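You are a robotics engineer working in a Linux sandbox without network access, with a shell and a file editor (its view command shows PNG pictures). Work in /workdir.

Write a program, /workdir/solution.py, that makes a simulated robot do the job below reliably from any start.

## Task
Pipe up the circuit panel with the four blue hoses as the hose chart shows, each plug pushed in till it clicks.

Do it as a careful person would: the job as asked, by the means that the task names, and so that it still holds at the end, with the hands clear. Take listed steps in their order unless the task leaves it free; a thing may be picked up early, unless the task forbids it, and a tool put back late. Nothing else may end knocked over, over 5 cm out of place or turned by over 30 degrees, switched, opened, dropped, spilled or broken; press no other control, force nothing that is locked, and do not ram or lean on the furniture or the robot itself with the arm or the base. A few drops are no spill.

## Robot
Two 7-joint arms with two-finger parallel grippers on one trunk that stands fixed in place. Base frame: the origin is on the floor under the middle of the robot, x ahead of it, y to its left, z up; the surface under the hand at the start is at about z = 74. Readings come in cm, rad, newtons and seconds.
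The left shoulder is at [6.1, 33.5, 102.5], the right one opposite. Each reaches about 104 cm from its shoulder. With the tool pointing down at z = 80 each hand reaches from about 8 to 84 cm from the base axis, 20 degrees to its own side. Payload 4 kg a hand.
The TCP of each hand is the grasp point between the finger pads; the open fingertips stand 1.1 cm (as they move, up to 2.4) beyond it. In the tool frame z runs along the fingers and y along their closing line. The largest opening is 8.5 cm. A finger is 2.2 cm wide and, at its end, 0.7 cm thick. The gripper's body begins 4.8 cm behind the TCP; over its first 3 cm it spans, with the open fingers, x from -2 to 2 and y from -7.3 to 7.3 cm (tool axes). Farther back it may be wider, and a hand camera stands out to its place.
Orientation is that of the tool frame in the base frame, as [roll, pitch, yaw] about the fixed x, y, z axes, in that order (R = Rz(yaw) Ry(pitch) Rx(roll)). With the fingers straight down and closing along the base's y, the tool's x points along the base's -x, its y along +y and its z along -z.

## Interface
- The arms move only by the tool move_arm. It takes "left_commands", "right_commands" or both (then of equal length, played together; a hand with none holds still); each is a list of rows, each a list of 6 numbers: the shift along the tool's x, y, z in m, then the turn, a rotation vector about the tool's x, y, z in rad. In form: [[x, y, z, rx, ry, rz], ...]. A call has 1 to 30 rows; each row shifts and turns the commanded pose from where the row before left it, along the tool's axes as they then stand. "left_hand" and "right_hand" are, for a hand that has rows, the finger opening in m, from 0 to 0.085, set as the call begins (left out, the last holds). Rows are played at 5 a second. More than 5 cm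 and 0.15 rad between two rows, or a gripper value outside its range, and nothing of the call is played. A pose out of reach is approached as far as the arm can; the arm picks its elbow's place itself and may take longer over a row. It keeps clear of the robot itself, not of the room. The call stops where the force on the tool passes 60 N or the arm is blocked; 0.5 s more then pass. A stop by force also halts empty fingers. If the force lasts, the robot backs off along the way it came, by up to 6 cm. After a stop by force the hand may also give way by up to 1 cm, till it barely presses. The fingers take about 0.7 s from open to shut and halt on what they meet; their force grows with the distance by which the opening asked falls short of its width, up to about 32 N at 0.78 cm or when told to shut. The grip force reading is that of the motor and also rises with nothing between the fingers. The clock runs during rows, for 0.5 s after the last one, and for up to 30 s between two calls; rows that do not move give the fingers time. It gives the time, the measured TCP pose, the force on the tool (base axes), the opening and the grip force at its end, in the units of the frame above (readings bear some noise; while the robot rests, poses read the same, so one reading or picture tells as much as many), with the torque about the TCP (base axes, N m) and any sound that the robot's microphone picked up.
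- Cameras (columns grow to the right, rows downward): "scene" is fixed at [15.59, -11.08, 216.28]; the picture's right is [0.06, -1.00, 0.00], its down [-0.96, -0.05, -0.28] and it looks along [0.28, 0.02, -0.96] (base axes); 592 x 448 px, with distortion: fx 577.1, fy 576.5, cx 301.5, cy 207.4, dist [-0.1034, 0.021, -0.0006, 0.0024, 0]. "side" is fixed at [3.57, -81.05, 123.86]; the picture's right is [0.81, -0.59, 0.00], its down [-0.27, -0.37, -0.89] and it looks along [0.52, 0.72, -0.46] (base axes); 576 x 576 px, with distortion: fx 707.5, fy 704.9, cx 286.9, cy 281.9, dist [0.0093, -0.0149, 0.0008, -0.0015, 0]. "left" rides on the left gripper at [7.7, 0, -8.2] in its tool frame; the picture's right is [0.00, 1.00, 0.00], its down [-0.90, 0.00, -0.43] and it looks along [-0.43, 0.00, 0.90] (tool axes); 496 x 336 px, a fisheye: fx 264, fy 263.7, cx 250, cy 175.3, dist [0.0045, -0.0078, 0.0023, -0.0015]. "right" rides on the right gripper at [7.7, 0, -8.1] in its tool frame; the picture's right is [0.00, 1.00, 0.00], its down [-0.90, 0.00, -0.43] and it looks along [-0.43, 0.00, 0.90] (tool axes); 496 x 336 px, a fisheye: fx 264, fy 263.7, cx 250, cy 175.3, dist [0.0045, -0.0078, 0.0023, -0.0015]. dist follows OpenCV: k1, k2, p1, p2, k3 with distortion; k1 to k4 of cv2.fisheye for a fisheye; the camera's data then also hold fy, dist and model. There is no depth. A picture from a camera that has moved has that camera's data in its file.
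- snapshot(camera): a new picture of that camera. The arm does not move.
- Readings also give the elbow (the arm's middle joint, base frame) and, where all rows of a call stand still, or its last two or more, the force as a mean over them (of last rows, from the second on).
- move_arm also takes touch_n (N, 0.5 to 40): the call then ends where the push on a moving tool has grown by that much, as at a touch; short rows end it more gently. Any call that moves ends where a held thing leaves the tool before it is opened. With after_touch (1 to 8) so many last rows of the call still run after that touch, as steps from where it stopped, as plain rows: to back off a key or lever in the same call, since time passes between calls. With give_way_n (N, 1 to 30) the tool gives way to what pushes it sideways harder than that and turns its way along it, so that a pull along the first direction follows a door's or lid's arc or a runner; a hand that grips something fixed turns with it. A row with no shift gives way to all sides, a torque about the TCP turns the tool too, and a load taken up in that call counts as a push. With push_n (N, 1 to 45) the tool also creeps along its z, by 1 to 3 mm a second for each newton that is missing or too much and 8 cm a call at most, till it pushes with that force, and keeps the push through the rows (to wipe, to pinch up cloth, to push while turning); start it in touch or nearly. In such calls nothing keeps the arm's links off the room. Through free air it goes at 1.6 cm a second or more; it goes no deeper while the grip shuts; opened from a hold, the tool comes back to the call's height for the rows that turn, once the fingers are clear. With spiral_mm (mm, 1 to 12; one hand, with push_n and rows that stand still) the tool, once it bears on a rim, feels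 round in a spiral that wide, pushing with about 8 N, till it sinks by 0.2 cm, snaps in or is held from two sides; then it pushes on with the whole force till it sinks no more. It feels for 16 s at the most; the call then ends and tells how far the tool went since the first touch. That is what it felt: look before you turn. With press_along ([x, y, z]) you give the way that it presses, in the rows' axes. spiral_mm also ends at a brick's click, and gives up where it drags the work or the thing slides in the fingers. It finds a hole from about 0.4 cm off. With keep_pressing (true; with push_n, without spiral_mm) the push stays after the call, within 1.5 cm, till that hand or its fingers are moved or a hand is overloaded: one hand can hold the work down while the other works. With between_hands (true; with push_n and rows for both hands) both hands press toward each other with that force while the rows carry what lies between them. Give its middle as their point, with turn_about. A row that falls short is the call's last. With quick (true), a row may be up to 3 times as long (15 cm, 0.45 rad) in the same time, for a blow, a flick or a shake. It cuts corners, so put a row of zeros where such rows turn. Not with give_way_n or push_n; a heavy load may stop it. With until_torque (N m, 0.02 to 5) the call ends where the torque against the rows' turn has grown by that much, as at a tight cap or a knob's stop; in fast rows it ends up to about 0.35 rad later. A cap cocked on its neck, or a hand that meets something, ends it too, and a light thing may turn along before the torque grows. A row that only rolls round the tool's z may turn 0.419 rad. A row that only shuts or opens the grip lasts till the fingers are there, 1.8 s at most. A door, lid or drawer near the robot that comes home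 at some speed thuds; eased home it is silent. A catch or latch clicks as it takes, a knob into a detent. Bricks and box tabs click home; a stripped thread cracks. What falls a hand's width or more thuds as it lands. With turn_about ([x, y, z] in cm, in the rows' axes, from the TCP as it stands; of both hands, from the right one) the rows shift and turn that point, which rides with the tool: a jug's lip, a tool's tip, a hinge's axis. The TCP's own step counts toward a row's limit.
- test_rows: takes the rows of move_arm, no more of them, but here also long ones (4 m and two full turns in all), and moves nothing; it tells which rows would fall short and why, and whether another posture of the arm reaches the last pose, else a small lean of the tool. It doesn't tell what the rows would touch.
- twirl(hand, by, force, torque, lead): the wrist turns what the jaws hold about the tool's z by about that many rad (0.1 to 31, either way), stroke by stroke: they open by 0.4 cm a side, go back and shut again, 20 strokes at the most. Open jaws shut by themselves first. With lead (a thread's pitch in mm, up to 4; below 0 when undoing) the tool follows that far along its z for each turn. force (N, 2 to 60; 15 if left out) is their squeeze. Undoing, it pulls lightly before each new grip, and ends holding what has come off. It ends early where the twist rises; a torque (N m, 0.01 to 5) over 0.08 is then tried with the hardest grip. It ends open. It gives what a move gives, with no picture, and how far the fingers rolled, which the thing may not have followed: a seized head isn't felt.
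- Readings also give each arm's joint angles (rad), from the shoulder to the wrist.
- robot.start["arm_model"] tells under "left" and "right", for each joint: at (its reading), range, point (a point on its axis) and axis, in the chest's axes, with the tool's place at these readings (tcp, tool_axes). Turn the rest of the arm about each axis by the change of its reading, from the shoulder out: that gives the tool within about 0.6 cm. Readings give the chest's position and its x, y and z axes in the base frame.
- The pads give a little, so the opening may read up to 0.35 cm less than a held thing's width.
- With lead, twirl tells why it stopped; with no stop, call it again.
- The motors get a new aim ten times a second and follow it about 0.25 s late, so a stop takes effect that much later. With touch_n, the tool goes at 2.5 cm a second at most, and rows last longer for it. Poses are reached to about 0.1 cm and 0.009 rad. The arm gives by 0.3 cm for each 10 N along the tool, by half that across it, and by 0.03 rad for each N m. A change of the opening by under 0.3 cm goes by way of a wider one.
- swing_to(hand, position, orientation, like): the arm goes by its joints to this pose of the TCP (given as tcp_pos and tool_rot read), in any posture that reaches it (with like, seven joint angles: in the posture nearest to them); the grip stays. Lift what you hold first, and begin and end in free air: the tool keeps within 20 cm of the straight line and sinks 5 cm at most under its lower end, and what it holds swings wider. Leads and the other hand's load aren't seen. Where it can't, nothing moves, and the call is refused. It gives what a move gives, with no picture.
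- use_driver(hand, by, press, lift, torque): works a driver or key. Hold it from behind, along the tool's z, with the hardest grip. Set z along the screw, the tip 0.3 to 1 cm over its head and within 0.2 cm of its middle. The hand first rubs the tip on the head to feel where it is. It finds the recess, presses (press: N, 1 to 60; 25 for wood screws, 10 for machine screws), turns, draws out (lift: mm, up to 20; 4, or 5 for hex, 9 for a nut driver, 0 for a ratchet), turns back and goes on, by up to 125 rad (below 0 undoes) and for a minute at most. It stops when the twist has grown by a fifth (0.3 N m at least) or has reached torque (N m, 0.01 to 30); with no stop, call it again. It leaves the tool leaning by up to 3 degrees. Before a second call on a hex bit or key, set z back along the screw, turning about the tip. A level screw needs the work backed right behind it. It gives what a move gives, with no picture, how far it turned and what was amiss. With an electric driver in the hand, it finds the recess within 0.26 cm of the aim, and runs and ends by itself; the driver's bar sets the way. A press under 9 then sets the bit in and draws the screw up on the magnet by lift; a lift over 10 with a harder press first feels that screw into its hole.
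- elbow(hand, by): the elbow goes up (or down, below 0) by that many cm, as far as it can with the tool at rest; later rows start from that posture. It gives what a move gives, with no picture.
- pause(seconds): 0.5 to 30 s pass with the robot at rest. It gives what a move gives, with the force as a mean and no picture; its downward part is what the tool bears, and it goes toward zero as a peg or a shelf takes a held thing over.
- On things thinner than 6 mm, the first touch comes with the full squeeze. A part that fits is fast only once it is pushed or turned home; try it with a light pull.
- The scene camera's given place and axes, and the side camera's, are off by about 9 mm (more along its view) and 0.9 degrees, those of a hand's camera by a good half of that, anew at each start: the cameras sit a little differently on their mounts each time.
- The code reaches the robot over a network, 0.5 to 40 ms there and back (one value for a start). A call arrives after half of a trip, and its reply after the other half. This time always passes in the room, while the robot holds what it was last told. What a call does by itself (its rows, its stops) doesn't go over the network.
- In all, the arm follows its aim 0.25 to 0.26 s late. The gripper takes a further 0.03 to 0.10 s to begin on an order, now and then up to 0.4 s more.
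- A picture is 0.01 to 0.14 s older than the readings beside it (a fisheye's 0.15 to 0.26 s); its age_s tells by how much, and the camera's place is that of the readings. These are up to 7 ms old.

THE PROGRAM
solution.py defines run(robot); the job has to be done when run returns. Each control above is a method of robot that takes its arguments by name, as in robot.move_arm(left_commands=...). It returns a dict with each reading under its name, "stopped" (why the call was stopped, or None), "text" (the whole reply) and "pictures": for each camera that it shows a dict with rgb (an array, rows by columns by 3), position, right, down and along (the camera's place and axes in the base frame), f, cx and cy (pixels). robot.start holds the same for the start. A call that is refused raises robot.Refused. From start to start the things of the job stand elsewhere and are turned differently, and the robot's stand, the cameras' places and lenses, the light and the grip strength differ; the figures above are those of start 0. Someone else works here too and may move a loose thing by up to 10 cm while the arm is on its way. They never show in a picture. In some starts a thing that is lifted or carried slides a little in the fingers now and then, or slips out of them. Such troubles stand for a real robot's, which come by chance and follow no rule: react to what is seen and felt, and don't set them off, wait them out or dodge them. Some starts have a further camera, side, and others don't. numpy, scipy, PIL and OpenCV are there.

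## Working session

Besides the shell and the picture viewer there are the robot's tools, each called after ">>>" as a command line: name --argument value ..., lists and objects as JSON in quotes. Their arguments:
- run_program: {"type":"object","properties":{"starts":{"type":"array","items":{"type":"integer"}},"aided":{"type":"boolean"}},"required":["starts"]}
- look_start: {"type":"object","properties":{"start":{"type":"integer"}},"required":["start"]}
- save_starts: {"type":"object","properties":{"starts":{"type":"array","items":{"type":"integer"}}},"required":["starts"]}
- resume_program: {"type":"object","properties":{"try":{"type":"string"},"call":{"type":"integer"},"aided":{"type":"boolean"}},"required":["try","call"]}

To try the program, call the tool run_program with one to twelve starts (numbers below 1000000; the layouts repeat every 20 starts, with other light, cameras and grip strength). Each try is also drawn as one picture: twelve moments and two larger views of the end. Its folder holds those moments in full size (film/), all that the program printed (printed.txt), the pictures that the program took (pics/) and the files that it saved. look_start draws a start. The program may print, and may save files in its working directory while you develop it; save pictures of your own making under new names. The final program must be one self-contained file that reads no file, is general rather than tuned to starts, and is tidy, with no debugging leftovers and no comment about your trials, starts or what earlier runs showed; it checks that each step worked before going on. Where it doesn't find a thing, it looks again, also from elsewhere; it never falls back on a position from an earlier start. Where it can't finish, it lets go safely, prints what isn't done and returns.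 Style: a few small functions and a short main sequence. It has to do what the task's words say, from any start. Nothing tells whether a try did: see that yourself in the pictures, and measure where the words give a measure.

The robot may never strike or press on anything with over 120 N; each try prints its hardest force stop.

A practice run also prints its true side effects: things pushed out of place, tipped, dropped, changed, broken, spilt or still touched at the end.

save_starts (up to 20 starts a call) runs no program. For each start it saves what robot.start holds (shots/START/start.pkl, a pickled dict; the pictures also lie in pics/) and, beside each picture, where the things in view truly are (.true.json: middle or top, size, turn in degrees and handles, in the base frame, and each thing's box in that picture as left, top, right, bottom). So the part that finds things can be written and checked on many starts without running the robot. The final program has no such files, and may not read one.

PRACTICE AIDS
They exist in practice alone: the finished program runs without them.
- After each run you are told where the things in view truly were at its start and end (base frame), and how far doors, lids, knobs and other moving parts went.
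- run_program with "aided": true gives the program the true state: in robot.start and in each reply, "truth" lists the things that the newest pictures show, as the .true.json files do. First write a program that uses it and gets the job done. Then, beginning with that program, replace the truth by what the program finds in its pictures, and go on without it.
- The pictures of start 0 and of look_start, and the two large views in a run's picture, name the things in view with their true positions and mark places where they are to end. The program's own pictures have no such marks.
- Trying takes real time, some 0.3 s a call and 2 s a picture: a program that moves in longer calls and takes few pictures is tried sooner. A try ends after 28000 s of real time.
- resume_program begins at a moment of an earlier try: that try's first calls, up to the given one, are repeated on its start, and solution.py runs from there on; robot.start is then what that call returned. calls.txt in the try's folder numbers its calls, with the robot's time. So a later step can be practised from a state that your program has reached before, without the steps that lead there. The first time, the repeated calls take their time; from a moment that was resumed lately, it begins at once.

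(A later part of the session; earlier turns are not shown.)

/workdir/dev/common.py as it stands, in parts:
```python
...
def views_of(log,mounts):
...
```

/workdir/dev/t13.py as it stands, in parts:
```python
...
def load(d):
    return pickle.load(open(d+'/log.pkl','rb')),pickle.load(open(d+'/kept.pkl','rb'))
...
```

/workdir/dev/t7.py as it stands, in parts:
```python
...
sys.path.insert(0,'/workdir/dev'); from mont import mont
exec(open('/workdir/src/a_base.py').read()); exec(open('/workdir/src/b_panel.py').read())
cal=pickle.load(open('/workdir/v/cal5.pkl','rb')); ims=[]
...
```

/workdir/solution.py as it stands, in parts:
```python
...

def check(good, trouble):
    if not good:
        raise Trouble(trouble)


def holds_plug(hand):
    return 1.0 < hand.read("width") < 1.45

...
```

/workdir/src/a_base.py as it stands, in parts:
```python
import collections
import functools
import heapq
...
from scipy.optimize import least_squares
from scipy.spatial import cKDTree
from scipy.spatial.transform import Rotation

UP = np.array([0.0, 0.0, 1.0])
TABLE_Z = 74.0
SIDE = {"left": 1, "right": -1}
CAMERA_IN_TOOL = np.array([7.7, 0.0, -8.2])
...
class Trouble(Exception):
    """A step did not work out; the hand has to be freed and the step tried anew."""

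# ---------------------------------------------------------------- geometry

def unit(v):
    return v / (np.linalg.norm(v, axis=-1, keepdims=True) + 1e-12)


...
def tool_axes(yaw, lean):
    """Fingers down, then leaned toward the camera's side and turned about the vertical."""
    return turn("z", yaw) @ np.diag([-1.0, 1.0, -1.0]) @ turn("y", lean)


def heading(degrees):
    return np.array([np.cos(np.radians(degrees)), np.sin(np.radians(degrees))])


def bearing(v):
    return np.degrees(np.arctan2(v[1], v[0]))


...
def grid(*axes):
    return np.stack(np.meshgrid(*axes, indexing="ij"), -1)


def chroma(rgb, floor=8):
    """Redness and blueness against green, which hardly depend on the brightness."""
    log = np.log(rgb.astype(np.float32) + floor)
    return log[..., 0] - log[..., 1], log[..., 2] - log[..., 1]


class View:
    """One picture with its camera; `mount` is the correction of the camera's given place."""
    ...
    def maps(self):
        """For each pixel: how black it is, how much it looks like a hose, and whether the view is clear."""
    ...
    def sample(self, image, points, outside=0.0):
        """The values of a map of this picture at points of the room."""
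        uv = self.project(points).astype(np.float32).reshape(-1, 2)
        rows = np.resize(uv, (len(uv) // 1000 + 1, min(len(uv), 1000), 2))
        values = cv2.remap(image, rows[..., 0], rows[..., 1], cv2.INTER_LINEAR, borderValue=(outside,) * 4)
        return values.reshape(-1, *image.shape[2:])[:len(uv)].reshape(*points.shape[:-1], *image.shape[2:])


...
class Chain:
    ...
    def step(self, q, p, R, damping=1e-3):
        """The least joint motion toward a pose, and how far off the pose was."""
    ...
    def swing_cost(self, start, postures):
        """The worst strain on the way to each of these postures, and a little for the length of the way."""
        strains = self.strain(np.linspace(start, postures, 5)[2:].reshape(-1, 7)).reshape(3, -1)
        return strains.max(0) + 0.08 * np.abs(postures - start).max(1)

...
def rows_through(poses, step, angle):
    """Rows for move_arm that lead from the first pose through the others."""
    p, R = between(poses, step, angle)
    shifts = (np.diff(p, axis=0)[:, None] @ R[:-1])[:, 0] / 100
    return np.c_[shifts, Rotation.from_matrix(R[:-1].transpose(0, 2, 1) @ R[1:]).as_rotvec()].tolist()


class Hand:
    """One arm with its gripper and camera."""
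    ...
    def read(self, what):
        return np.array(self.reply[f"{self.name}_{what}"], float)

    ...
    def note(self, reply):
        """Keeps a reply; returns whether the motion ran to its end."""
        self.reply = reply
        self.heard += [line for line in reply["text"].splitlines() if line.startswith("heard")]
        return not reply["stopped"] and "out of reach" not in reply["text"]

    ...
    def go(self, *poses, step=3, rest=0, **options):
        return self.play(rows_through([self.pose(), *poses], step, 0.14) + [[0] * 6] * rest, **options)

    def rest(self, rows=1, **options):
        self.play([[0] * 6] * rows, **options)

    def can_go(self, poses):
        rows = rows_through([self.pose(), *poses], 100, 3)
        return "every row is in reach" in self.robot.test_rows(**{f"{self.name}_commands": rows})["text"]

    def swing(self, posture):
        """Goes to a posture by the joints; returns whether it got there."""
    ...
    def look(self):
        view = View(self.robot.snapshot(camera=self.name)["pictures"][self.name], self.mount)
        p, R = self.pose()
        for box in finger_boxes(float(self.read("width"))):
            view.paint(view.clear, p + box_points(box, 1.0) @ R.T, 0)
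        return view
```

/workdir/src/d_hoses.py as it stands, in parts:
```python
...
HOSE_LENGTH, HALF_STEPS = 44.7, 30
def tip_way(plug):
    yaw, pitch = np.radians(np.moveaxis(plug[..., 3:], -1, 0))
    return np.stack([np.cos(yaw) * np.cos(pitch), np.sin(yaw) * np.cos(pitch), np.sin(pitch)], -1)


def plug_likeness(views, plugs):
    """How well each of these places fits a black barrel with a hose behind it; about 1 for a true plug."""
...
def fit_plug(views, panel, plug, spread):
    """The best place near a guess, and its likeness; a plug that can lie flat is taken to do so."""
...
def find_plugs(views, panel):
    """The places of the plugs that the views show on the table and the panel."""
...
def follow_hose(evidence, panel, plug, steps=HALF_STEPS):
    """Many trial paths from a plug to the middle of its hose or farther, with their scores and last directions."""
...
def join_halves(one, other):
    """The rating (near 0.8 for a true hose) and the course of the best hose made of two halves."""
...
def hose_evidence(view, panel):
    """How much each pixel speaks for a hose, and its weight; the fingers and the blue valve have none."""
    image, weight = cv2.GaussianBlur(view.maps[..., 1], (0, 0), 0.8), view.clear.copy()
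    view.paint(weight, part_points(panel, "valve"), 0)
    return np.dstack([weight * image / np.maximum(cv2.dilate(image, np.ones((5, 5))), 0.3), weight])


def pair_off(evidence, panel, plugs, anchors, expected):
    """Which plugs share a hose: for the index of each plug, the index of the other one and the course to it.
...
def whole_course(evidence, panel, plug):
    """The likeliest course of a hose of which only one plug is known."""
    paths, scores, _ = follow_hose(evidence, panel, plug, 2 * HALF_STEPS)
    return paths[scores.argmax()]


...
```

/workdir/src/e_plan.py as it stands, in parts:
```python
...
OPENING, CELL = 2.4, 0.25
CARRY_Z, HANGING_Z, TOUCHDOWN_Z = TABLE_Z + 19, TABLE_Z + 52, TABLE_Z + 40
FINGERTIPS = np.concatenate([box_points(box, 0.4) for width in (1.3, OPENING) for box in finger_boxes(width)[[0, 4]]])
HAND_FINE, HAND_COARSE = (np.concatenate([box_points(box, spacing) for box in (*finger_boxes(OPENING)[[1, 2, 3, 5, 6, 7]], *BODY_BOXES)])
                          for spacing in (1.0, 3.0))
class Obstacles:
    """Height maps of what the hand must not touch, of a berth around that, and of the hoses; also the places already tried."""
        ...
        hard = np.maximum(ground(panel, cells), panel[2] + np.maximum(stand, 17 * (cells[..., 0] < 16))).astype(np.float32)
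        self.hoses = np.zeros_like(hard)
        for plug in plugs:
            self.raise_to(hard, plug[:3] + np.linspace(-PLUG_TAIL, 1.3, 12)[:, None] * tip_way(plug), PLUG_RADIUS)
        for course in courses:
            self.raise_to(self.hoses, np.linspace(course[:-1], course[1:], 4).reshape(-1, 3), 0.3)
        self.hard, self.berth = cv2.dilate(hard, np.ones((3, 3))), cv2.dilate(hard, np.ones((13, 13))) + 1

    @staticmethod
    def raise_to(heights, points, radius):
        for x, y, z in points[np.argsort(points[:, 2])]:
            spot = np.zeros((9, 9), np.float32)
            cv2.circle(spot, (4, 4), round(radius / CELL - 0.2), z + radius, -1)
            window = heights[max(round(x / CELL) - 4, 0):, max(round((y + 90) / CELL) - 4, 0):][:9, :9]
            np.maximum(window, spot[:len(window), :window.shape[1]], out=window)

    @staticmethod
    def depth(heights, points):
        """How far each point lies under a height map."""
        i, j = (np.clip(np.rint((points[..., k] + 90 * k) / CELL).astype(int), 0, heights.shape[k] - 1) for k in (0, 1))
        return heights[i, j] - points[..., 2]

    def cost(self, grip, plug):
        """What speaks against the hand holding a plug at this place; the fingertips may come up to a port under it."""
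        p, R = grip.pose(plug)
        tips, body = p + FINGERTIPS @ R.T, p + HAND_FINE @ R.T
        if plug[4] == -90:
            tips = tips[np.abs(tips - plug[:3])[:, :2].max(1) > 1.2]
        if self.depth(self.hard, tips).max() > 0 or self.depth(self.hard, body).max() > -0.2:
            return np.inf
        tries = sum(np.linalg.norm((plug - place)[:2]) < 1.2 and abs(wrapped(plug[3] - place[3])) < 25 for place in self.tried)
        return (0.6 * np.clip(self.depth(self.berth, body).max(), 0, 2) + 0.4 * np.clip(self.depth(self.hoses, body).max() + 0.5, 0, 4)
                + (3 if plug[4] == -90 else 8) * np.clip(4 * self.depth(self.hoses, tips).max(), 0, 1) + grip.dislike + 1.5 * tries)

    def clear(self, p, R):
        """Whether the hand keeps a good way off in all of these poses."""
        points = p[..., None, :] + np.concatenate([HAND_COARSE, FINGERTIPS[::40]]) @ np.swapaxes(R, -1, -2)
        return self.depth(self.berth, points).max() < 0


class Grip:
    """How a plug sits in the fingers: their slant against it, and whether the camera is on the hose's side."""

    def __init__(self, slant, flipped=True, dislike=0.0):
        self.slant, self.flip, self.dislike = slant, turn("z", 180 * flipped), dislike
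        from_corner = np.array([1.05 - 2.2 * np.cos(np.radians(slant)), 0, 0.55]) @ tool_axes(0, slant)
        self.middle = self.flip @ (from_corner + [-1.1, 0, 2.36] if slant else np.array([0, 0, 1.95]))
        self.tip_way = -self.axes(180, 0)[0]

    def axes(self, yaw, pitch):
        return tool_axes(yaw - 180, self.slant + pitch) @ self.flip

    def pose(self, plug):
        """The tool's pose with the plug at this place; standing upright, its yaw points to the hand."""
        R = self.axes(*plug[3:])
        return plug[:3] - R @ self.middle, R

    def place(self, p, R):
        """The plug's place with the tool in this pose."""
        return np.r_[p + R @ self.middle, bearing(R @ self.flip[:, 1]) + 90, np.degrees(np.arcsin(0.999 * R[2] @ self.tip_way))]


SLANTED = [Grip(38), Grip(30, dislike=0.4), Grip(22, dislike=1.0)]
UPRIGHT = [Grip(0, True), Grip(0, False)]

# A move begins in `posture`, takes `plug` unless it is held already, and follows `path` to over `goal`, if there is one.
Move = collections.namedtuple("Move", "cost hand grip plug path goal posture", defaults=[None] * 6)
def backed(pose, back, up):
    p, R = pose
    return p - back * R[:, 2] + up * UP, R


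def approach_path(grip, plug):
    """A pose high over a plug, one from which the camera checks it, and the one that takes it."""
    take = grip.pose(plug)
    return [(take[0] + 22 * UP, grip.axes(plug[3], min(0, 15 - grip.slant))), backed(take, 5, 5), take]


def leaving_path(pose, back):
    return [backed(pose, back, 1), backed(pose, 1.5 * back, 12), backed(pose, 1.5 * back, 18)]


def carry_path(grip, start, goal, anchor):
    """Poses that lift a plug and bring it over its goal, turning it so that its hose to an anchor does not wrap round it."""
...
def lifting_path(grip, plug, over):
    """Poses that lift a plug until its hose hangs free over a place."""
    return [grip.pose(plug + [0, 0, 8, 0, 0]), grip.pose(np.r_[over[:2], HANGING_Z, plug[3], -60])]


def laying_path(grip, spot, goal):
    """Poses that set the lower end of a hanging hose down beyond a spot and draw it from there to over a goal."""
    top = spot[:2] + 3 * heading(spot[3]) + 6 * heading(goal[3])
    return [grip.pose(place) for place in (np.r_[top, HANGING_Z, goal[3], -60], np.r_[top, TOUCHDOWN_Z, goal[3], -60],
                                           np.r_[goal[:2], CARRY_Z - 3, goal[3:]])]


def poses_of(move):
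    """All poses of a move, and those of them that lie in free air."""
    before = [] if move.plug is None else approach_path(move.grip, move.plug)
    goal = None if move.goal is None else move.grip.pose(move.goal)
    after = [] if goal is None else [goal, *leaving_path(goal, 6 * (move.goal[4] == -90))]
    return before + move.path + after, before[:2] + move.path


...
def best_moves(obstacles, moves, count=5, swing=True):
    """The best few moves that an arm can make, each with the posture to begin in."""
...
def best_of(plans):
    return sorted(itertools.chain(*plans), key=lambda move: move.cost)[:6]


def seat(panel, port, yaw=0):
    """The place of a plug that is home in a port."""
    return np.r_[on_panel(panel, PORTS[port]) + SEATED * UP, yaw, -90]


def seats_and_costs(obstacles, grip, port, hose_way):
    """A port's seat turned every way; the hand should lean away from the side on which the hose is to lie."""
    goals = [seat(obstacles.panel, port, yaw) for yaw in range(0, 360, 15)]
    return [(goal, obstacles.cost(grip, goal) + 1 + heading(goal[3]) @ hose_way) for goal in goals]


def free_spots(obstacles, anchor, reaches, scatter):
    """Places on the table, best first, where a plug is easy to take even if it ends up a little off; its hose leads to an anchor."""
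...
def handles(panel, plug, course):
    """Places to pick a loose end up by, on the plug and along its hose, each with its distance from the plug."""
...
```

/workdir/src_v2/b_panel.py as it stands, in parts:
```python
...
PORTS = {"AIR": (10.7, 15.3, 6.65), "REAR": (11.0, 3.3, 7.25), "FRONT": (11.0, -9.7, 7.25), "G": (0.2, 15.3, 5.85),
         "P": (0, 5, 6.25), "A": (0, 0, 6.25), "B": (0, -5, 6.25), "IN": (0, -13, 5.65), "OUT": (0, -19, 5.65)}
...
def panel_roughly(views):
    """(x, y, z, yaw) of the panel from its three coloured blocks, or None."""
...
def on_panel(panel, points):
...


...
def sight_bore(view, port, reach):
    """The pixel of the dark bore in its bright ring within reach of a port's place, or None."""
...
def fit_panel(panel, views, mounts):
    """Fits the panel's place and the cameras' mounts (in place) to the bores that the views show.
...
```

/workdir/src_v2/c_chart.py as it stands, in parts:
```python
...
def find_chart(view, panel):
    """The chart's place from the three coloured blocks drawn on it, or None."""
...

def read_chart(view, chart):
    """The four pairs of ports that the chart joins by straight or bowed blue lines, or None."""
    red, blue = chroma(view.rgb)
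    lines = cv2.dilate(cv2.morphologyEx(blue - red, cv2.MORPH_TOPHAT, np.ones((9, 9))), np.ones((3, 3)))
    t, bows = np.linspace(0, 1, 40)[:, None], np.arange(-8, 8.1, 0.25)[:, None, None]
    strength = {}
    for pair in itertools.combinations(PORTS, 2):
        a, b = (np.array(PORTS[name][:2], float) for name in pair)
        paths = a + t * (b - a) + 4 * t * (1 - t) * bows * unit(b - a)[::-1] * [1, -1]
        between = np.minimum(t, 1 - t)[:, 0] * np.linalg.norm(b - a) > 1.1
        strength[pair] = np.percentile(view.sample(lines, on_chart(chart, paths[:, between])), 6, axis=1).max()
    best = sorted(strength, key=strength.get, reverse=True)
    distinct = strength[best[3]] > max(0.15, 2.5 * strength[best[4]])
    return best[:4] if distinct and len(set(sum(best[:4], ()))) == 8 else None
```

```bash
cd /workdir; cp -r src src_v3; python - <<'E'
import re
def sub(f,a,b,n=1):
    s=open(f).read(); assert s.count(a)>=1,(f,a); open(f,'w').write(s.replace(a,b) if n==0 else s.replace(a,b,n))
f='src/a_base.py'
sub(f,'import collections\n','''"""Pipes up the circuit panel as its hose chart shows.

The hand cameras measure the panel, read the chart and trace the hoses. For each pair of ports a hand lifts a hose
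clear of the others, lays its lower end on a free spot and pushes the upper plug in until it clicks; then the other
plug follows. The table is looked over afresh before each step. Lengths are in cm, angles in degrees, joints in rad.
"""
import collections
''')
sub(f,'''# ---------------------------------------------------------------- geometry
''','''def check(good, trouble):
    if not good:
        raise Trouble(trouble)


# ---------------------------------------------------------------- geometry
''')
f='src/e_plan.py'
sub(f,'''    def __init__(self, slant, flipped=True, dislike=0.0):
        self.slant, self.flip, self.dislike = slant, turn("z", 180 * flipped), dislike
        from_corner = np.array([1.05 - 2.2 * np.cos(np.radians(slant)), 0, 0.55]) @ tool_axes(0, slant)
        self.middle = self.flip @ (from_corner + [-1.1, 0, 2.36] if slant else np.array([0, 0, 1.95]))
        self.tip_way = -self.axes(180, 0)[0]
''','''    def __init__(self, slant, middle, flipped=True, dislike=0.0):
        self.slant, self.middle, self.dislike = slant, np.array(middle), dislike
        self.flip = turn("z", 180 * flipped)
        self.tip_way = -self.axes(180, 0)[0]
''')
sub(f,'''SLANTED = [Grip(38), Grip(30, dislike=0.4), Grip(22, dislike=1.0)]
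UPRIGHT = [Grip(0, True), Grip(0, False)]
''','''SLANTED = [Grip(38, (MID38)), Grip(30, (MID30), dislike=0.4), Grip(22, (MID22), dislike=1.0)]
UPRIGHT = [Grip(0, (0, 0, 1.95), flipped) for flipped in (True, False)]
''')
sub(f,'''    """How a plug sits in the fingers: their slant against it, and whether the camera is on the hose's side."""''','''    """How a plug sits in the fingers: their slant against it, its middle in tool axes, and whether the camera faces its hose."""''')
sub(f,'''def laying_path(grip, spot, goal):
    """Poses that set the lower end of a hanging hose down beyond a spot and draw it from there to over a goal."""
    top = spot[:2] + 3 * heading(spot[3]) + 6 * heading(goal[3])
    return [grip.pose(place) for place in (np.r_[top, HANGING_Z, goal[3], -60], np.r_[top, TOUCHDOWN_Z, goal[3], -60],
                                           np.r_[goal[:2], CARRY_Z - 3, goal[3:]])]
''','''def laying_path(grip, spot, goal, twist):
    """Poses that set the lower end of a hanging hose down beyond a spot and draw it to over a goal, turning by `twist`."""
    yaw = goal[3] - twist
    top = spot[:2] + 3 * heading(spot[3]) + 6 * heading(yaw)
    drawing = np.linspace(np.r_[top, TOUCHDOWN_Z, yaw, -60], np.r_[goal[:2], CARRY_Z - 3, goal[3:]], 4)
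    return [grip.pose(place) for place in (np.r_[top, HANGING_Z, yaw, -60], *drawing)]
''')
import numpy as np
from scipy.spatial.transform import Rotation
turn=lambda a,d:Rotation.from_euler(a,d,degrees=True).as_matrix()
for s in (38,30,22):
    fc=np.array([1.05-2.2*np.cos(np.radians(s)),0,0.55])@(np.diag([-1.,1,-1])@turn('y',s)); m=turn('z',180)@(fc+[-1.1,0,2.36]); print(s,m)
    sub(f,f'MID{s}',f'{m[0]:.2f}, 0, {m[2]:.2f}')
E
cat > src/f_act.py <<'E'


# ---------------------------------------------------------------- looking

def swing_to_any(hand, poses):
    """Swings to the handiest of these poses; False if none is in reach."""
    now = hand.read("joint angles")
    postures = np.concatenate([hand.chain.postures(p, R, now) for p, R in poses])
    costs = hand.chain.swing_cost(now, postures) + 0.3 * np.abs(postures - now).max(1) + 0.15 * np.abs(postures[:, 2])
    return any(hand.swing(postures[k]) for k in np.argsort(costs)[:3] if costs[k] < np.inf)


def park(hand):
    place = np.array([22, 58 * hand.side, 112])
    return swing_to_any(hand, [(place, tool_axes(55 * hand.side + yaw, 0)) for yaw in (0, 90, 180, 270)])


def look_from(hand, panel, eye, target, yaws=(0, 180)):
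    """A picture of a target from as near to a place as the arm gets (both in panel axes, y toward the hand's side)."""
    eye, target = on_panel(panel, np.array([eye, target]) * [1, hand.side, 1])
    for share in (0, 0.15, 0.3, 0.5, 0.8):
        place = eye + share * (np.array([42, 25 * hand.side, 110]) - eye)
        aim = Rotation.align_vectors(target - place, -UP)[0].as_matrix()
        axes = [aim @ tool_axes(yaw * hand.side, 13) for yaw in yaws]
        if swing_to_any(hand, [(place - R @ CAMERA_IN_TOOL, R) for R in axes]):
            return hand.look()
    raise Trouble(f"the {hand.name} arm finds no place to look from")


# plug: None if only the hose is seen; port: where the hose's other plug is seated, or None; hose: a number for both its ends
LooseEnd = collections.namedtuple("LooseEnd", "plug course port hose")


class Job:
    """What is known of the panel, the chart, the hoses and the work done."""

    def __init__(self, robot):
        self.robot, self.hands = robot, [Hand(robot, name) for name in SIDE]
        self.panel, self.chart, self.pairs = None, None, []
        self.seated, self.tried = set(), []
        self.views, self.ends, self.loops = [], [], []
        self.focus = None  # where the next loose plug is expected

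    def free_ports(self):
        return set(sum(self.pairs, ())) - self.seated

    def partner(self, port):
        return next(b for pair in self.pairs for a, b in (pair, pair[::-1]) if a == port)

    def near_hand(self):
        return self.hands[int(0.7 * self.focus[1] + 0.3 * self.panel[1] < 0)]

    def make_room_for(self, hand):
        for other in self.hands:
            if other is not hand and other.pose()[0][1] * other.side < 56:
                park(other)

    def scene(self):
        return View(self.robot.snapshot(camera="scene")["pictures"]["scene"])

    def find_panel(self):
        self.panel = panel_roughly([View(self.robot.start["pictures"][name]) for name in ("scene", *SIDE)])
        for hand in self.hands:
            if self.panel is None:
                park(hand)
                self.panel = panel_roughly([self.scene(), hand.look()])
        check(self.panel is not None, "the panel is not to be seen")

    def measure_panel(self, hand):
        """Looks at the ports from all round; that gives their places and how the hand's camera sits."""
        self.make_room_for(hand)
        for height in (27, 22, 32):
            hand.mount[:] = 0
            self.views += [look_from(hand, self.panel, (x, y, height), (5, 0, 5), [yaw])
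                           for x, y, yaw in ((3, 0, 0), (5, -10, 60), (-8, 3, 120), (10, 6, 180))]
            mounts = [other.mount for other in self.hands if other is hand or other.mount.any()]
            self.panel, bores = fit_panel(self.panel, self.views, mounts)
            trace("panel", self.panel, bores, hand.mount)  #D
            if bores.min() >= 14:
                return
        raise Trouble("the ports are not seen well enough")

    def chart_views(self, hand):
        for eye in ((-2, 5, 32), (4, -8, 30), (4, 18, 30)):
            yield look_from(hand, self.panel, eye, (32, 0, 14))
        park(hand)
        yield self.scene()

    def read_chart(self, hand):
        for view in self.chart_views(hand):
            self.chart = find_chart(view, self.panel)
            self.pairs = [] if self.chart is None else charted_pairs(view, self.chart)
            trace("chart", self.chart, self.pairs)  #D
            if self.pairs:
                return
        raise Trouble("the chart cannot be read")

    def survey(self):
        """Looks toward the focus from three places and makes out the empty ports, the loose ends and the finished loops."""
        hand = self.near_hand()
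        self.make_room_for(hand)
        hand.rest(width=8.5)
        along = np.array([0, 0.7 * (self.focus[1] - self.panel[1]) * hand.side, 0])
        self.views = [look_from(hand, self.panel, along + eye, along + (2, 0, 0)) for eye in ((0, -14, 40), (-12, 6, 40), (9, 12, 36))]
        self.seated = {port for port in self.seated
                       if all(sight_bore(view, on_panel(self.panel, PORTS[port]), 0.2) is None for view in self.views)}
        evidence = [(view, hose_evidence(view, self.panel)) for view in self.views]
        self.loops = [join_halves(*(follow_hose(evidence, self.panel, seat(self.panel, port)) for port in pair))[1]
                      for pair in self.pairs if self.seated >= set(pair)]
        self.ends = list(self.loose_ends(evidence))
        trace("survey", hand.name, len(self.seated), *[f"{'?' * (end.plug is None)}{np.round((end.course[0, :2] if end.plug is None else end.plug[[0, 1, 3, 4]]) - [*self.panel[:2], 0, 0][:2 + 2 * (end.plug is not None)]).astype(int).tolist()}{end.port or end.hose}" for end in self.ends], keep=dict(ends=[tuple(e) for e in self.ends], loops=self.loops, panel=self.panel, chart=self.chart, pairs=self.pairs, focus=self.focus, seated=set(self.seated), tried=list(self.tried), mounts={h.name: h.mount.copy() for h in self.hands}))  #D

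    def loose_ends(self, evidence):
        plugs = [plug for plug in find_plugs(self.views, self.panel)
                 if all(np.linalg.norm((plug - seat(self.panel, port))[:3] * [1, 1, 0.5]) > 1.6 for port in self.seated)]
        ports = [None] * len(plugs) + [port for port in sorted(self.seated) if self.partner(port) not in self.seated]
        anchors = [seat(self.panel, port) for port in ports if port]
        partners = pair_off(evidence, self.panel, plugs, anchors, self.focus[:2])
        for i, (plug, port) in enumerate(zip(plugs + anchors, ports)):
            j, course = partners.get(i) or (i, whole_course(evidence, self.panel, plug))
            if port is None:
                yield LooseEnd(plug, course, ports[j], min(i, j))
            elif i == j:
                yield LooseEnd(None, course[::-1], port, i)

    def obstacles(self, end=None, plugs=()):
        """What is in the way, with these plugs besides; of a loose end's own hose only the far half counts."""
        plugs = [*plugs, *(seat(self.panel, port) for port in self.seated),
                 *(other.plug for other in self.ends if other is not end and other.plug is not None)]
        courses = {other.hose: other.course for other in self.ends} | ({end.hose: end.course[HALF_STEPS:]} if end else {})
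        return Obstacles(self.panel, self.chart, plugs, [*courses.values(), *self.loops], self.tried)

    def anchor(self, end):
        """The place that a loose end's hose leads to."""
        return seat(self.panel, end.port) if end.port else end.course[HALF_STEPS]


# ---------------------------------------------------------------- handling a plug

def holds_plug(hand):
    return 1.0 < hand.read("width") < 1.45


def begin(job, moves):
    """Swings to the start of the best move that its arm accepts as a whole, and returns this move."""
    for move in moves:
        job.make_room_for(move.hand)
        job.tried.append(move.goal if move.plug is None else move.plug)
        if move.hand.swing(move.posture) and move.hand.can_go(poses_of(move)[0]):
            return move
        trace("not accepted", move.hand.name, move.posture)  #D
    raise Trouble("no arm gets there")


def take(job, move, end):
    """Checks the plug of a loose end from close by and grips it, gently at first; or grips its hose."""
    hand, place, by_plug = move.hand, move.plug, move.plug is end.plug
    check(hand.go(approach_path(move.grip, place)[1], step=4.5, width=OPENING, rest=1), "the way to the plug is barred")
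    if by_plug:
        view = hand.look()
        place, _ = fit_plug([view, *job.views], job.panel, place, 0.15)
        trace("check", place - move.plug, plug_likeness([view], place[None])[0], keep=dict(plug=place))  #D
        check(plug_likeness([view], place[None])[0] > 0.5, "the plug is no longer where it was")
    pose = move.grip.pose(place)
    if hand.go(backed(pose, 0, 1.8), step=2.5, rest=1, touch_n=10):
        hand.go(pose, step=0.45, touch_n=8)
    trace("down", hand.pose()[0] - pose[0], hand.read("ft_force"))  #D
    check(hand.pose()[0][2] < pose[0][2] + 0.35, "something lies under the fingers")
    for width in (1.2, 0.5 if by_plug else 0.1):
        hand.rest(width=width)
        trace("width", hand.read("width"), hand.read("grip_force"))  #D
        check(hand.read("width") < 1.45, "the fingers meet more than the plug")
    check(holds_plug(hand) if by_plug else 0.17 < hand.read("width") < 0.7, "the fingers missed")
    hand.load = move.grip, job.anchor(end)
    job.ends = [other for other in job.ends if other.hose != end.hose]


def carry(hand, path):
    check(hand.go(*path, rest=1) and holds_plug(hand), "the plug was lost or caught on the way")


def true_grip(hand, grip):
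    """How the plug really sits in the fingers, from the rims of its collar and its body in the hand's picture."""
    view, (p, R) = hand.look(), hand.pose()
    trials = grid(np.arange(-1, 1, 0.025), np.radians(np.arange(-20, 35))).reshape(-1, 2, 1, 1)
    across = np.array([0.0, 1.0, 0.0])
    normal = np.cross(grip.tip_way, across)
    middle, tilt = grip.middle + trials[:, 0] * normal, trials[:, 1]
    way, out = np.cos(tilt) * grip.tip_way + np.sin(tilt) * normal, np.cos(tilt) * normal - np.sin(tilt) * grip.tip_way
    angles = np.radians([-40, -30, -15, 15, 30, 40])[:, None]
    arc = np.cos(angles) * out + np.sin(angles) * across
    red, blue = chroma(view.rgb, 25)
    collar, black = np.clip((blue - red) / 0.6, 0, 1), View(view.picture).maps[..., 0]

    def mean(image, along, radius, gap=0.0):
        return view.sample(image, p + (middle + along * way + radius * arc + gap * out) @ R.T).mean(1)

    score = (mean(collar, -1.45, 0.52, -0.1) - mean(collar, -1.45, 0.52, 0.1)
             + mean(black, 1.3, 0.53, -0.1) - mean(black, 1.3, 0.53, 0.1) + mean(black, 0, 0.6)) / 3
    offset, tilt = np.average(trials[:, :, 0, 0], 0, np.maximum(score - score.max() + 0.04, 0) + 1e-12)
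    trace("held", offset, np.degrees(tilt), score.max(), hand.read("width"))  #D
    check(score.max() > 0.5, "the plug sits askew in the fingers")
    return Grip(grip.slant - np.degrees(tilt), grip.middle + offset * normal)


def wipe_port(hand, pose):
    """Strokes outward with the plug's tip just over a port, to push aside a hose that lies on it."""
    p, R = backed(pose, 0, 1.2)
    hand.go((p, R), step=0.5, touch_n=3)
    for yaw in (0, 180, 90, 270):
        hand.go((p + np.r_[1.8 * heading(yaw), 0], R), (p, R), step=0.5, touch_n=4)


def plug_in(job, move, port):
    """Sets the held plug straight over its port, feels for the bore, pushes until it clicks, and lets go."""
    hand, grip = move.hand, move.grip
    job.tried.append(move.goal)
    for attempt in range(3):
        carry(hand, [backed(grip.pose(move.goal), 0, 3.7)])
        grip = true_grip(hand, move.grip)
        pose = grip.pose(move.goal)
        check(job.obstacles().fits(grip, move.goal) and hand.can_go([backed(pose, 0, 3), pose]), "the plug has turned too far")
        check(hand.go(backed(pose, 0, 3), backed(pose, 0, 1.6), step=0.7, rest=1, touch_n=10), "the way to the port is barred")
        if attempt:
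            wipe_port(hand, pose)
        hand.heard.clear()
        began = hand.reply["time_s"]  #D
        hand.rest(2, push_n=20, spiral_mm=6, press_along=grip.tip_way.tolist())
        trace("pushed", hand.pose()[0] - pose[0], hand.heard, round(hand.reply["time_s"] - began, 1))  #D
        if any("snap" in sound for sound in hand.heard):
            job.seated.add(port)
            return let_go(hand, 6)
        hand.go(backed(hand.pose(), 0, 2), step=0.7)
    raise Trouble("the plug does not click")


def let_go(hand, back=0):
    hand.rest(width=OPENING)
    hand.load = None
    hand.go(*leaving_path(hand.pose(), back), step=2.5)


def lower_and_let_go(hand):
    hand.go(backed(hand.pose(), 0, TABLE_Z + 3 - hand.pose()[0][2]), step=0.5, touch_n=4)
    let_go(hand)


def put_down(move):
    """Follows a move's path and sets the load down at its goal; if it is held up, it is set down where it is."""
    hand, pose = move.hand, move.grip.pose(move.goal)
    if hand.go(*move.path, backed(pose, 0, 1.5), touch_n=7):
        hand.go(pose, step=0.45, touch_n=5)
        let_go(hand)
    else:
        lower_and_let_go(hand)
E
cat > src/g_main.py <<'E'


# ---------------------------------------------------------------- choosing the next move

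EASY = 3.0  # the most that may speak against taking a plug as it lies


def easy_grips(obstacles, plug):
    """The slanted grips, with their costs, that take a plug without trouble."""
    costs = [] if plug is None or plug[4] else [(grip, obstacles.cost(grip, plug)) for grip in SLANTED]
    return [(grip, cost) for grip, cost in costs if cost < EASY]


def plan_lifting(hand, obstacles, plug, course, count=5):
    """Moves that take a plug and lift its whole hose off the table."""
    centre = obstacles.panel[:2]
    middle = np.clip(course.mean(0)[:2], centre - (4, 42), centre + (12, 42))
    outward = 0.03 * abs(middle[1] - centre[1])
    moves = [Move(cost + outward + 0.05 * abs(shift), hand, grip, plug, lifting_path(grip, plug, middle + (shift, 0)))
             for grip, cost in easy_grips(obstacles, plug) for shift in (0, 6, -6)]
    return best_moves(obstacles, moves, count)


def plan_second_plug(job, obstacles, plug, first, count=5):
    """Moves that plug in the second end of a hose that is seated in the first port; the loop is to lie off the free ports."""
    anchor, second = seat(job.panel, first), job.partner(first)
    across = heading(bearing(seat(job.panel, second) - anchor) + 90)
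    away = across * np.sign(sum(across @ (anchor - seat(job.panel, port))[:2] for port in job.free_ports() - {first, second}))
    moves = [Move(take_cost + cost, hand, grip, plug, carry_path(grip, plug, goal, anchor), goal)
             for grip, take_cost in easy_grips(obstacles, plug)
             for goal, cost in seats_and_costs(obstacles, grip, second, away) for hand in job.hands]
    return best_moves(obstacles, moves, count)


def judge_spots(spots, plan):
    """The first few spots, each with the cost of the move that `plan` finds from there added, the best first."""
    judged = [(cost + min([move.cost for move in plan(spot)] + [10]), spot) for cost, spot in spots[:5]]
    return sorted(judged, key=lambda spot: spot[0])


def plan_laying(job, hand, grip, pair):
    """Moves that lay a hanging hose from a free spot to one port of a pair, each with that port and that spot."""
    obstacles, options = job.obstacles(), []
    for port in pair:
        anchor = seat(job.panel, port)
        later = job.obstacles(plugs=[anchor])
        spots = [(cost, spot) for cost, spot in free_spots(later, anchor, (22, 25, 28, 31), 4) if (spot[1] - job.panel[1]) * hand.side > 0]
        for cost, spot in judge_spots(spots, lambda spot: plan_second_plug(job, later, spot, port, 1))[:2]:
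            moves = [Move(cost + more + abs(twist) / 60, hand, grip, None, laying_path(grip, spot, goal, twist), goal)
                     for goal, more in seats_and_costs(obstacles, grip, port, heading(spot[3])) for twist in (0, 60, -60, 120, -120)]
            options += [(move, port, spot) for move in best_moves(obstacles, moves, 3)]
            trace("laying", port, spot - [*job.panel[:3], 0, 0], cost, [(round(float(m.cost), 1), int(m.goal[3])) for m, _, s in options if s is spot])  #D
    return sorted(options, key=lambda option: option[0].cost)[:8]


def plan_lay_out(job, end):
    """Moves that pick an awkward end up by its plug or its hose and lay it where it is easy to take."""
    obstacles, anchor = job.obstacles(end), job.anchor(end)
    if end.port:
        spots = judge_spots(free_spots(obstacles, anchor, (23, 27, 31), 2),
                            lambda spot: plan_second_plug(job, obstacles, spot, end.port, 1))
    else:
        spots = judge_spots(free_spots(obstacles, anchor, (12, 18, 24), 2)[::3],
                            lambda spot: plan_lifting(job.near_hand(), obstacles, spot, end.course, 1))
    moves, with_plug = [], job.obstacles(end, [] if end.plug is None else [end.plug])
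    for (handle, distance), grip in itertools.product(handles(job.panel, end.plug, end.course), UPRIGHT):
        take_cost = with_plug.cost(grip, handle) + 0.2 * distance + 1 if distance else obstacles.cost(grip, handle)
        for cost, spot in spots[:3] if take_cost < np.inf else []:
            outward = np.r_[spot[:2] - anchor[:2], 0, 0, 0]
            spare = HOSE_LENGTH - distance - 6 - np.linalg.norm(outward) if end.port else 0
            over, goal = (spot - max(back, -spare) * unit(outward) for back in (0, min(distance, 5)))
            path = carry_path(grip, handle, over, anchor) + [backed(grip.pose(over), 0, 4 + min(distance, 8))]
            moves += [Move(take_cost + cost + obstacles.cost(grip, goal), hand, grip, handle, path, goal) for hand in job.hands]
    return best_moves(obstacles, moves)


def plan_putting_back(job, hand):
    """Moves that lay the plug that a hand holds on a free spot."""
    (grip, anchor), obstacles = hand.load, job.obstacles()
    start = grip.place(*hand.pose())
    moves = [Move(cost, hand, grip, None, carry_path(grip, start, spot, anchor), spot)
             for cost, spot in free_spots(obstacles, anchor, (16, 22, 28), 2)]
    return best_moves(obstacles, moves, swing=False)


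# ---------------------------------------------------------------- the steps of the job

def end_of(move, ends):
    """The loose end that a move takes."""
    return min(ends, key=lambda end: -1 if end.plug is move.plug else
               np.linalg.norm(end.course[:HALF_STEPS] - move.plug[:3], axis=1).min())


def plug_first_end(job, pair, ends, lifts):
    """Lifts a free hose, lays its lower end ready on the table and plugs the upper one in."""
    lift = begin(job, lifts)
    hand = lift.hand
    trace("lift", lift.cost, lift.plug - [*job.panel[:3], 0, 0], lift.grip.slant)  #D
    take(job, lift, end_of(lift, ends))
    carry(hand, lift.path)
    options = plan_laying(job, hand, lift.grip, pair)
    lay = begin(job, [move for move, _, _ in options])
    _, port, job.focus = next(option for option in options if option[0] is lay)
    trace("lay", port, job.focus - [*job.panel[:3], 0, 0], lay.cost, lay.goal[3], "top", round(lay.grip.place(*lay.path[0])[3] % 360), lay.posture)  #D
    hand.load = lay.grip, job.focus
    hand.pause(5)  # till the hose hangs still
    carry(hand, lay.path[1:])
    plug_in(job, lay, port)


def plug_second_end(job, end, moves):
    move = begin(job, moves)
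    trace("second", move.hand.name, move.cost, move.goal[3], move.grip.slant, move.posture)  #D
    take(job, move, end)
    carry(move.hand, move.path)
    plug_in(job, move, job.partner(end.port))


def lay_out(job, ends):
    move = begin(job, best_of(plan_lay_out(job, end) for end in ends))
    end = end_of(move, ends)
    trace("lay out", move.hand.name, move.cost, move.plug - [*job.panel[:3], 0, 0], move.goal - [*job.panel[:3], 0, 0], move.plug is end.plug)  #D
    take(job, move, end)
    job.focus = move.goal
    put_down(move)


def free_hand(job, hand):
    """Lays down what the hand still holds, and brings it up from the table."""
    if hand.load and holds_plug(hand):
        move = next((move for move in plan_putting_back(job, hand) if hand.can_go(poses_of(move)[0])), None)
        trace("put back", None if move is None else move.goal - [*job.panel[:3], 0, 0])  #D
        if move:
            put_down(move)
        else:
            lower_and_let_go(hand)
    elif hand.pose()[0][2] < CARRY_Z + 5:
        let_go(hand)
    elif not hand.load:
        return
    hand.load, job.focus = None, hand.pose()[0]


def advance(job, pair, attempt):
    """Does the next step toward joining a pair of ports, or turns the focus to where a hose may be."""
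    if job.seated & set(pair):
        ends = [end for end in job.ends if end.port in pair]
    else:
        ends = [end for end in job.ends if end.port is None and abs(end.plug[1] - job.focus[1]) < 32]
    if not ends:
        job.focus = on_panel(job.panel, (0, 31 * (attempt % 3 - 1), 0))
    elif ends[0].plug is None and np.linalg.norm(ends[0].course[0, :2] - job.focus[:2]) > 10:
        job.focus = ends[0].course[0]
    elif ends[0].port and (moves := plan_second_plug(job, job.obstacles(ends[0]), ends[0].plug, ends[0].port)):
        plug_second_end(job, ends[0], moves)
    elif not ends[0].port and (moves := best_of(plan_lifting(job.near_hand(), job.obstacles(end), end.plug, end.course) for end in ends)):
        plug_first_end(job, pair, ends, moves)
    else:
        lay_out(job, ends)


def connect(job, pair, side):
    """Joins a pair of ports with a hose from one side of the panel, looking afresh before each step."""
    job.focus = on_panel(job.panel, (0, 31 * side, 0))
    for attempt in range(10):
        if job.seated >= set(pair):
            return
        try:
            job.survey()
            advance(job, pair, attempt)
        except (Trouble, job.robot.Refused) as trouble:
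            trace("TROUBLE", trouble)  #D
            for hand in job.hands:
                free_hand(job, hand)


def connect_all(job):
    """Joins the pairs of each side, the inner one first, and goes over them again if a last look shows an empty port."""
    outer_right, inner_right, inner_left, outer_left = sorted(job.pairs, key=lambda pair: sum(PORTS[port][1] for port in pair))
    for _ in range(2):
        for pair, side in ((inner_right, -1), (outer_right, -1), (inner_left, 1), (outer_left, 1)):
            connect(job, pair, side)
        job.focus = job.panel
        job.survey()
        if not job.free_ports():
            return


def report(job):
    for pair in job.pairs:
        empty = [port for port in pair if port not in job.seated]
        print(" to ".join(pair), f"is NOT done: no plug in {' and '.join(empty)}." if empty else "is done.")
    if not job.pairs:
        print("No hose is plugged in.")


def run(robot):
    job = Job(robot)
    try:
        job.find_panel()
        for hand in job.hands:
            job.measure_panel(hand)
        job.read_chart(job.hands[1])
        connect_all(job)
    except Trouble as trouble:
        print(f"Stopped: {trouble}.")
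    for hand in job.hands:
        park(hand)
    report(job)
E
python - <<'E'
def sub(f,a,b,n=1):
    s=open(f).read(); assert s.count(a)>=1,(f,a); open(f,'w').write(s.replace(a,b,n))
f='/workdir/src/e_plan.py'
sub(f,'''    def cost(self, grip, plug):
        """What speaks against the hand holding a plug at this place; the fingertips may come up to a port under it."""
        p, R = grip.pose(plug)
        tips, body = p + FINGERTIPS @ R.T, p + HAND_FINE @ R.T
        if plug[4] == -90:
            tips = tips[np.abs(tips - plug[:3])[:, :2].max(1) > 1.2]
        if self.depth(self.hard, tips).max() > 0 or self.depth(self.hard, body).max() > -0.2:
            return np.inf
''','''    @staticmethod
    def hand_points(grip, plug):
        """Points of the fingertips and of the rest of a hand that holds a plug; the tips may come up to a port under it."""
        p, R = grip.pose(plug)
        tips = p + FINGERTIPS @ R.T
        return tips[(np.abs(tips - plug[:3])[:, :2].max(1) > 1.2) | (plug[4] != -90)], p + HAND_FINE @ R.T

    def fits(self, grip, plug):
        return max(self.depth(self.hard, points).max() for points in self.hand_points(grip, plug)) < 0.2

    def cost(self, grip, plug):
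        """What speaks against the hand holding a plug at this place."""
        tips, body = self.hand_points(grip, plug)
        if self.depth(self.hard, tips).max() > 0 or self.depth(self.hard, body).max() > -0.2:
            return np.inf
''')
sub(f,'''    """A port's seat turned every way; the hand should lean away from the side on which the hose is to lie."""
    goals = [seat(obstacles.panel, port, yaw) for yaw in range(0, 360, 15)]
    return [(goal, obstacles.cost(grip, goal) + 1 + heading(goal[3]) @ hose_way) for goal in goals]
''','''    """A port's seat turned every way that the hand fits; it should lean away from the side on which the hose is to lie."""
    goals = [seat(obstacles.panel, port, yaw) for yaw in range(0, 360, 15)]
    costs = [obstacles.cost(grip, goal) + 1 + heading(goal[3]) @ hose_way for goal in goals]
    return [(goal, cost) for goal, cost in zip(goals, costs) if cost < np.inf]
''')
f='/workdir/src/c_chart.py'
sub(f,'def read_chart(view, chart):','def charted_pairs(view, chart):')
sub(f,'bowed blue lines, or None."""','bowed blue lines; none if they are not plain."""')
sub(f,'== 8 else None','== 8 else []')
f='/workdir/src/a_base.py'
sub(f,'''    def can_go(self, poses):
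        rows = rows_through([self.pose(), *poses], 100, 3)
        return "every row is in reach" in self.robot.test_rows(**{f"{self.name}_commands": rows})["text"]
''','''    def pause(self, seconds):
        self.note(self.robot.pause(seconds=seconds))

    def can_go(self, poses):
        rows = rows_through([self.pose(), *poses], 100, 3)
        try:
            return "every row is in reach" in self.robot.test_rows(**{f"{self.name}_commands": rows})["text"]
        except self.robot.Refused:
            return False
''')
sub(f,'from scipy.spatial import cKDTree\n','')
E
grep -n cKD src/*.py
cat > dev/replay.py <<'E'
exec(open('/workdir/dev/common.py').read())
class Fake:
    Refused=ValueError
def state(run,call,at=None):
    """job as after the survey that ended at or before `call`; hands as at call `at`"""
    global LOG
    LOG=log=pickle.load(open(f'/workdir/runs/{run}/log.pkl','rb')); kept=pickle.load(open(f'/workdir/runs/{run}/kept.pkl','rb'))
    i,k=[(i,k) for i,t,k in kept if t=='survey' and i<=call][-1]
    r=Fake(); r.start=log[0][2]; job=Job(r); job.panel=k['panel']; job.chart=k['chart']; job.pairs=k['pairs']; job.seated=set(k['seated']); job.focus=k['focus']; job.tried=list(k.get('tried',[]))
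    V,_=views_of(log[:i+1],k['mounts']); job.views=V[-3:]
    last=[x[2] for x in log[:(at or i)+1] if 'left_tcp_pos' in x[2]][-1]
    for h in job.hands: h.reply=last; h.mount[:]=k['mounts'][h.name]
    job.ends=[LooseEnd(*e) for e in k['ends']]; job.loops=k['loops']
    return job
def rel(job,p): return None if p is None else (p-[*job.panel[:3],0,0][:len(p)]).round(1)
def trace(*a,keep=None):
    if '-v' in sys.argv: print(*a)
E
cat > dev/t30.py <<'E'
exec(open('/workdir/dev/replay.py').read())
job=state('009_start19',104); t=time.time()
M=best_of(plan_lay_out(job,e) for e in job.ends[:2]); print(time.time()-t)
for m in M: print(m.hand.name,round(m.cost,1),rel(job,m.plug),rel(job,m.goal))
print(swing_to_any(job.hands[0],[(np.array([300,0,0.]),np.eye(3))]))
for run,c,at,pair,slant in (('009_start19',27,36,1,0),('009_start19',49,58,1,1),('009_start9',45,54,1,1),('009_start9',78,87,1,2),('009_start9',210,219,2,0),('009_start16',82,91,0,2),('009_start9',265,274,3,0)):
    job=state(run,c,at); hand=job.near_hand(); p=[x[2] for x in LOG[:at] if 'left_tcp_pos' in x[2]][-1][hand.name+'_tcp_pos']
    hose=min(job.ends,key=lambda e:np.linalg.norm(e.plug[:3]-p)).hose; job.ends=[e for e in job.ends if e.hose!=hose]
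    t=time.time(); O=plan_laying(job,hand,SLANTED[slant],job.pairs[pair]); print(run,c,'t',round(time.time()-t,1))
    for m,p,s in O[:3]: print('  ',p,round(m.cost,1),m.goal[3],round(m.grip.place(*m.path[0])[3]%360),rel(job,s),m.posture)
E
python dev/t30.py
```

```text
38 [ 2.22683395e-01 -2.72708507e-17  2.34747484e+00]
30 [ 8.43266740e-02 -1.03270391e-17  2.31131397e+00]
22 [-2.37643595e-02  2.91029467e-18  2.22083616e+00]
3.256258726119995
right 2.9 [ 11.9 -41.8   0.7  34.2   0. ] [  4.  -36.8   0.7 120.    0. ]
right 3.0 [ 11.9 -41.8   0.7  34.2   0. ] [  4.  -36.8   0.7 120.    0. ]
right 3.0 [ 11.9 -41.8   0.7  34.2   0. ] [  4.  -36.8   0.7 120.    0. ]
right 3.0 [ 11.9 -41.8   0.7  34.2   0. ] [  4.  -36.8   0.7 120.    0. ]
right 3.0 [ 11.9 -41.8   0.7  34.2   0. ] [  4.  -36.8   0.7 120.    0. ]
right 5.6 [  7.3 -44.4   2.5  39.7   0. ] [ -4.8 -42.    0.7 144.    0. ]
False
009_start19 27 t 16.3
   IN 6.3 300.0 240 [ -6.7 -40.2   0.7 256.    0. ] [-1.83  0.63 -2.46  1.34  0.25  1.93  0.53]
   IN 6.4 285.0 225 [ -6.7 -40.2   0.7 256.    0. ] [-1.8   0.67 -2.65  1.41  0.36  1.92  0.1 ]
   IN 6.4 270.0 210 [ -3.2 -43.8   0.7 264.    0. ] [-1.95  0.61 -2.58  1.4   0.38  1.85  0.05]
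009_start19 49 t 12.9
   IN 6.0 300.0 240 [ -2.9 -40.8   0.7 264.    0. ] [-1.81  0.66 -2.33  1.34  0.21  1.8   0.63]
   IN 6.0 285.0 225 [ -2.9 -40.8   0.7 264.    0. ] [-1.94  0.68 -2.52  1.44  0.28  1.73  0.32]
   IN 6.1 300.0 240 [ -2.9 -40.8   0.7 264.    0. ] [-2.    0.55 -2.23  1.34  0.05  1.78  0.84]
009_start9 45 t 14.7
   IN 4.8 255.0 255 [ -6.9 -40.2   0.7 256.    0. ] [-1.72  0.53 -2.    1.23  0.04  1.87  1.05]
   IN 4.8 255.0 255 [ -6.9 -40.2   0.7 256.    0. ] [-1.86  0.38 -1.83  1.22 -0.15  1.89  1.29]
   IN 5.1 300.0 240 [ -6.9 -40.2   0.7 256.    0. ] [-1.79  0.65 -2.32  1.35  0.21  1.78  0.61]
009_start9 78 t 3.2
   B 15.8 240.0 240 [ 9.5 24.5  0.7 72.   0. ] [ 0.74  0.15  0.4   1.17  0.6   1.68 -1.28]
   B 18.0 90.0 150 [ 9.5 24.5  0.7 72.   0. ] [-1.25  0.05 -0.55  1.29 -0.59  1.56  1.15]
   B 18.0 75.0 135 [ 9.5 24.5  0.7 72.   0. ] [-1.04  0.21 -0.39  1.1  -0.58  1.72  1.32]
009_start9 210 t 6.0
   REAR 7.1 255.0 255 [ -0.6  31.9   0.7 112.    0. ] [ 0.64  0.    0.56  1.17  0.39  1.88 -1.26]
   REAR 7.2 255.0 255 [ -0.6  31.9   0.7 112.    0. ] [ 0.34  0.01  0.25  1.16  0.39  1.88 -1.26]
   REAR 7.3 255.0 255 [ -0.6  31.9   0.7 112.    0. ] [ 1.41  0.31  1.94  1.18 -0.02  1.8  -0.81]
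009_start16 82 t 9.7
   OUT 6.2 270.0 210 [  0.9 -44.    0.7 272.    0. ] [-2.19  0.21 -1.36  1.26 -0.45  1.68  1.28]
   OUT 6.3 270.0 210 [  0.9 -44.    0.7 272.    0. ] [-1.72  0.07 -0.67  1.27 -0.63  1.78  1.43]
   FRONT 6.4 270.0 210 [ 12.1 -40.7   0.7 272.    0. ] [-0.61  0.13  0.22  1.19 -0.68  1.64  1.24]
009_start9 265 t 6.4
   AIR 6.0 240.0 240 [11.8 43.2  0.7 88.   0. ] [ 0.11  0.3   0.65  0.84  0.02  1.73 -0.55]
   AIR 6.0 240.0 240 [11.8 43.2  0.7 88.   0. ] [-0.09  0.29  0.3   0.83  0.16  1.73 -0.63]
   AIR 6.0 240.0 240 [  4.1  42.4   0.7 104.    0. ] [ 0.28  0.06  0.66  1.12  0.21  1.67 -0.63]
```

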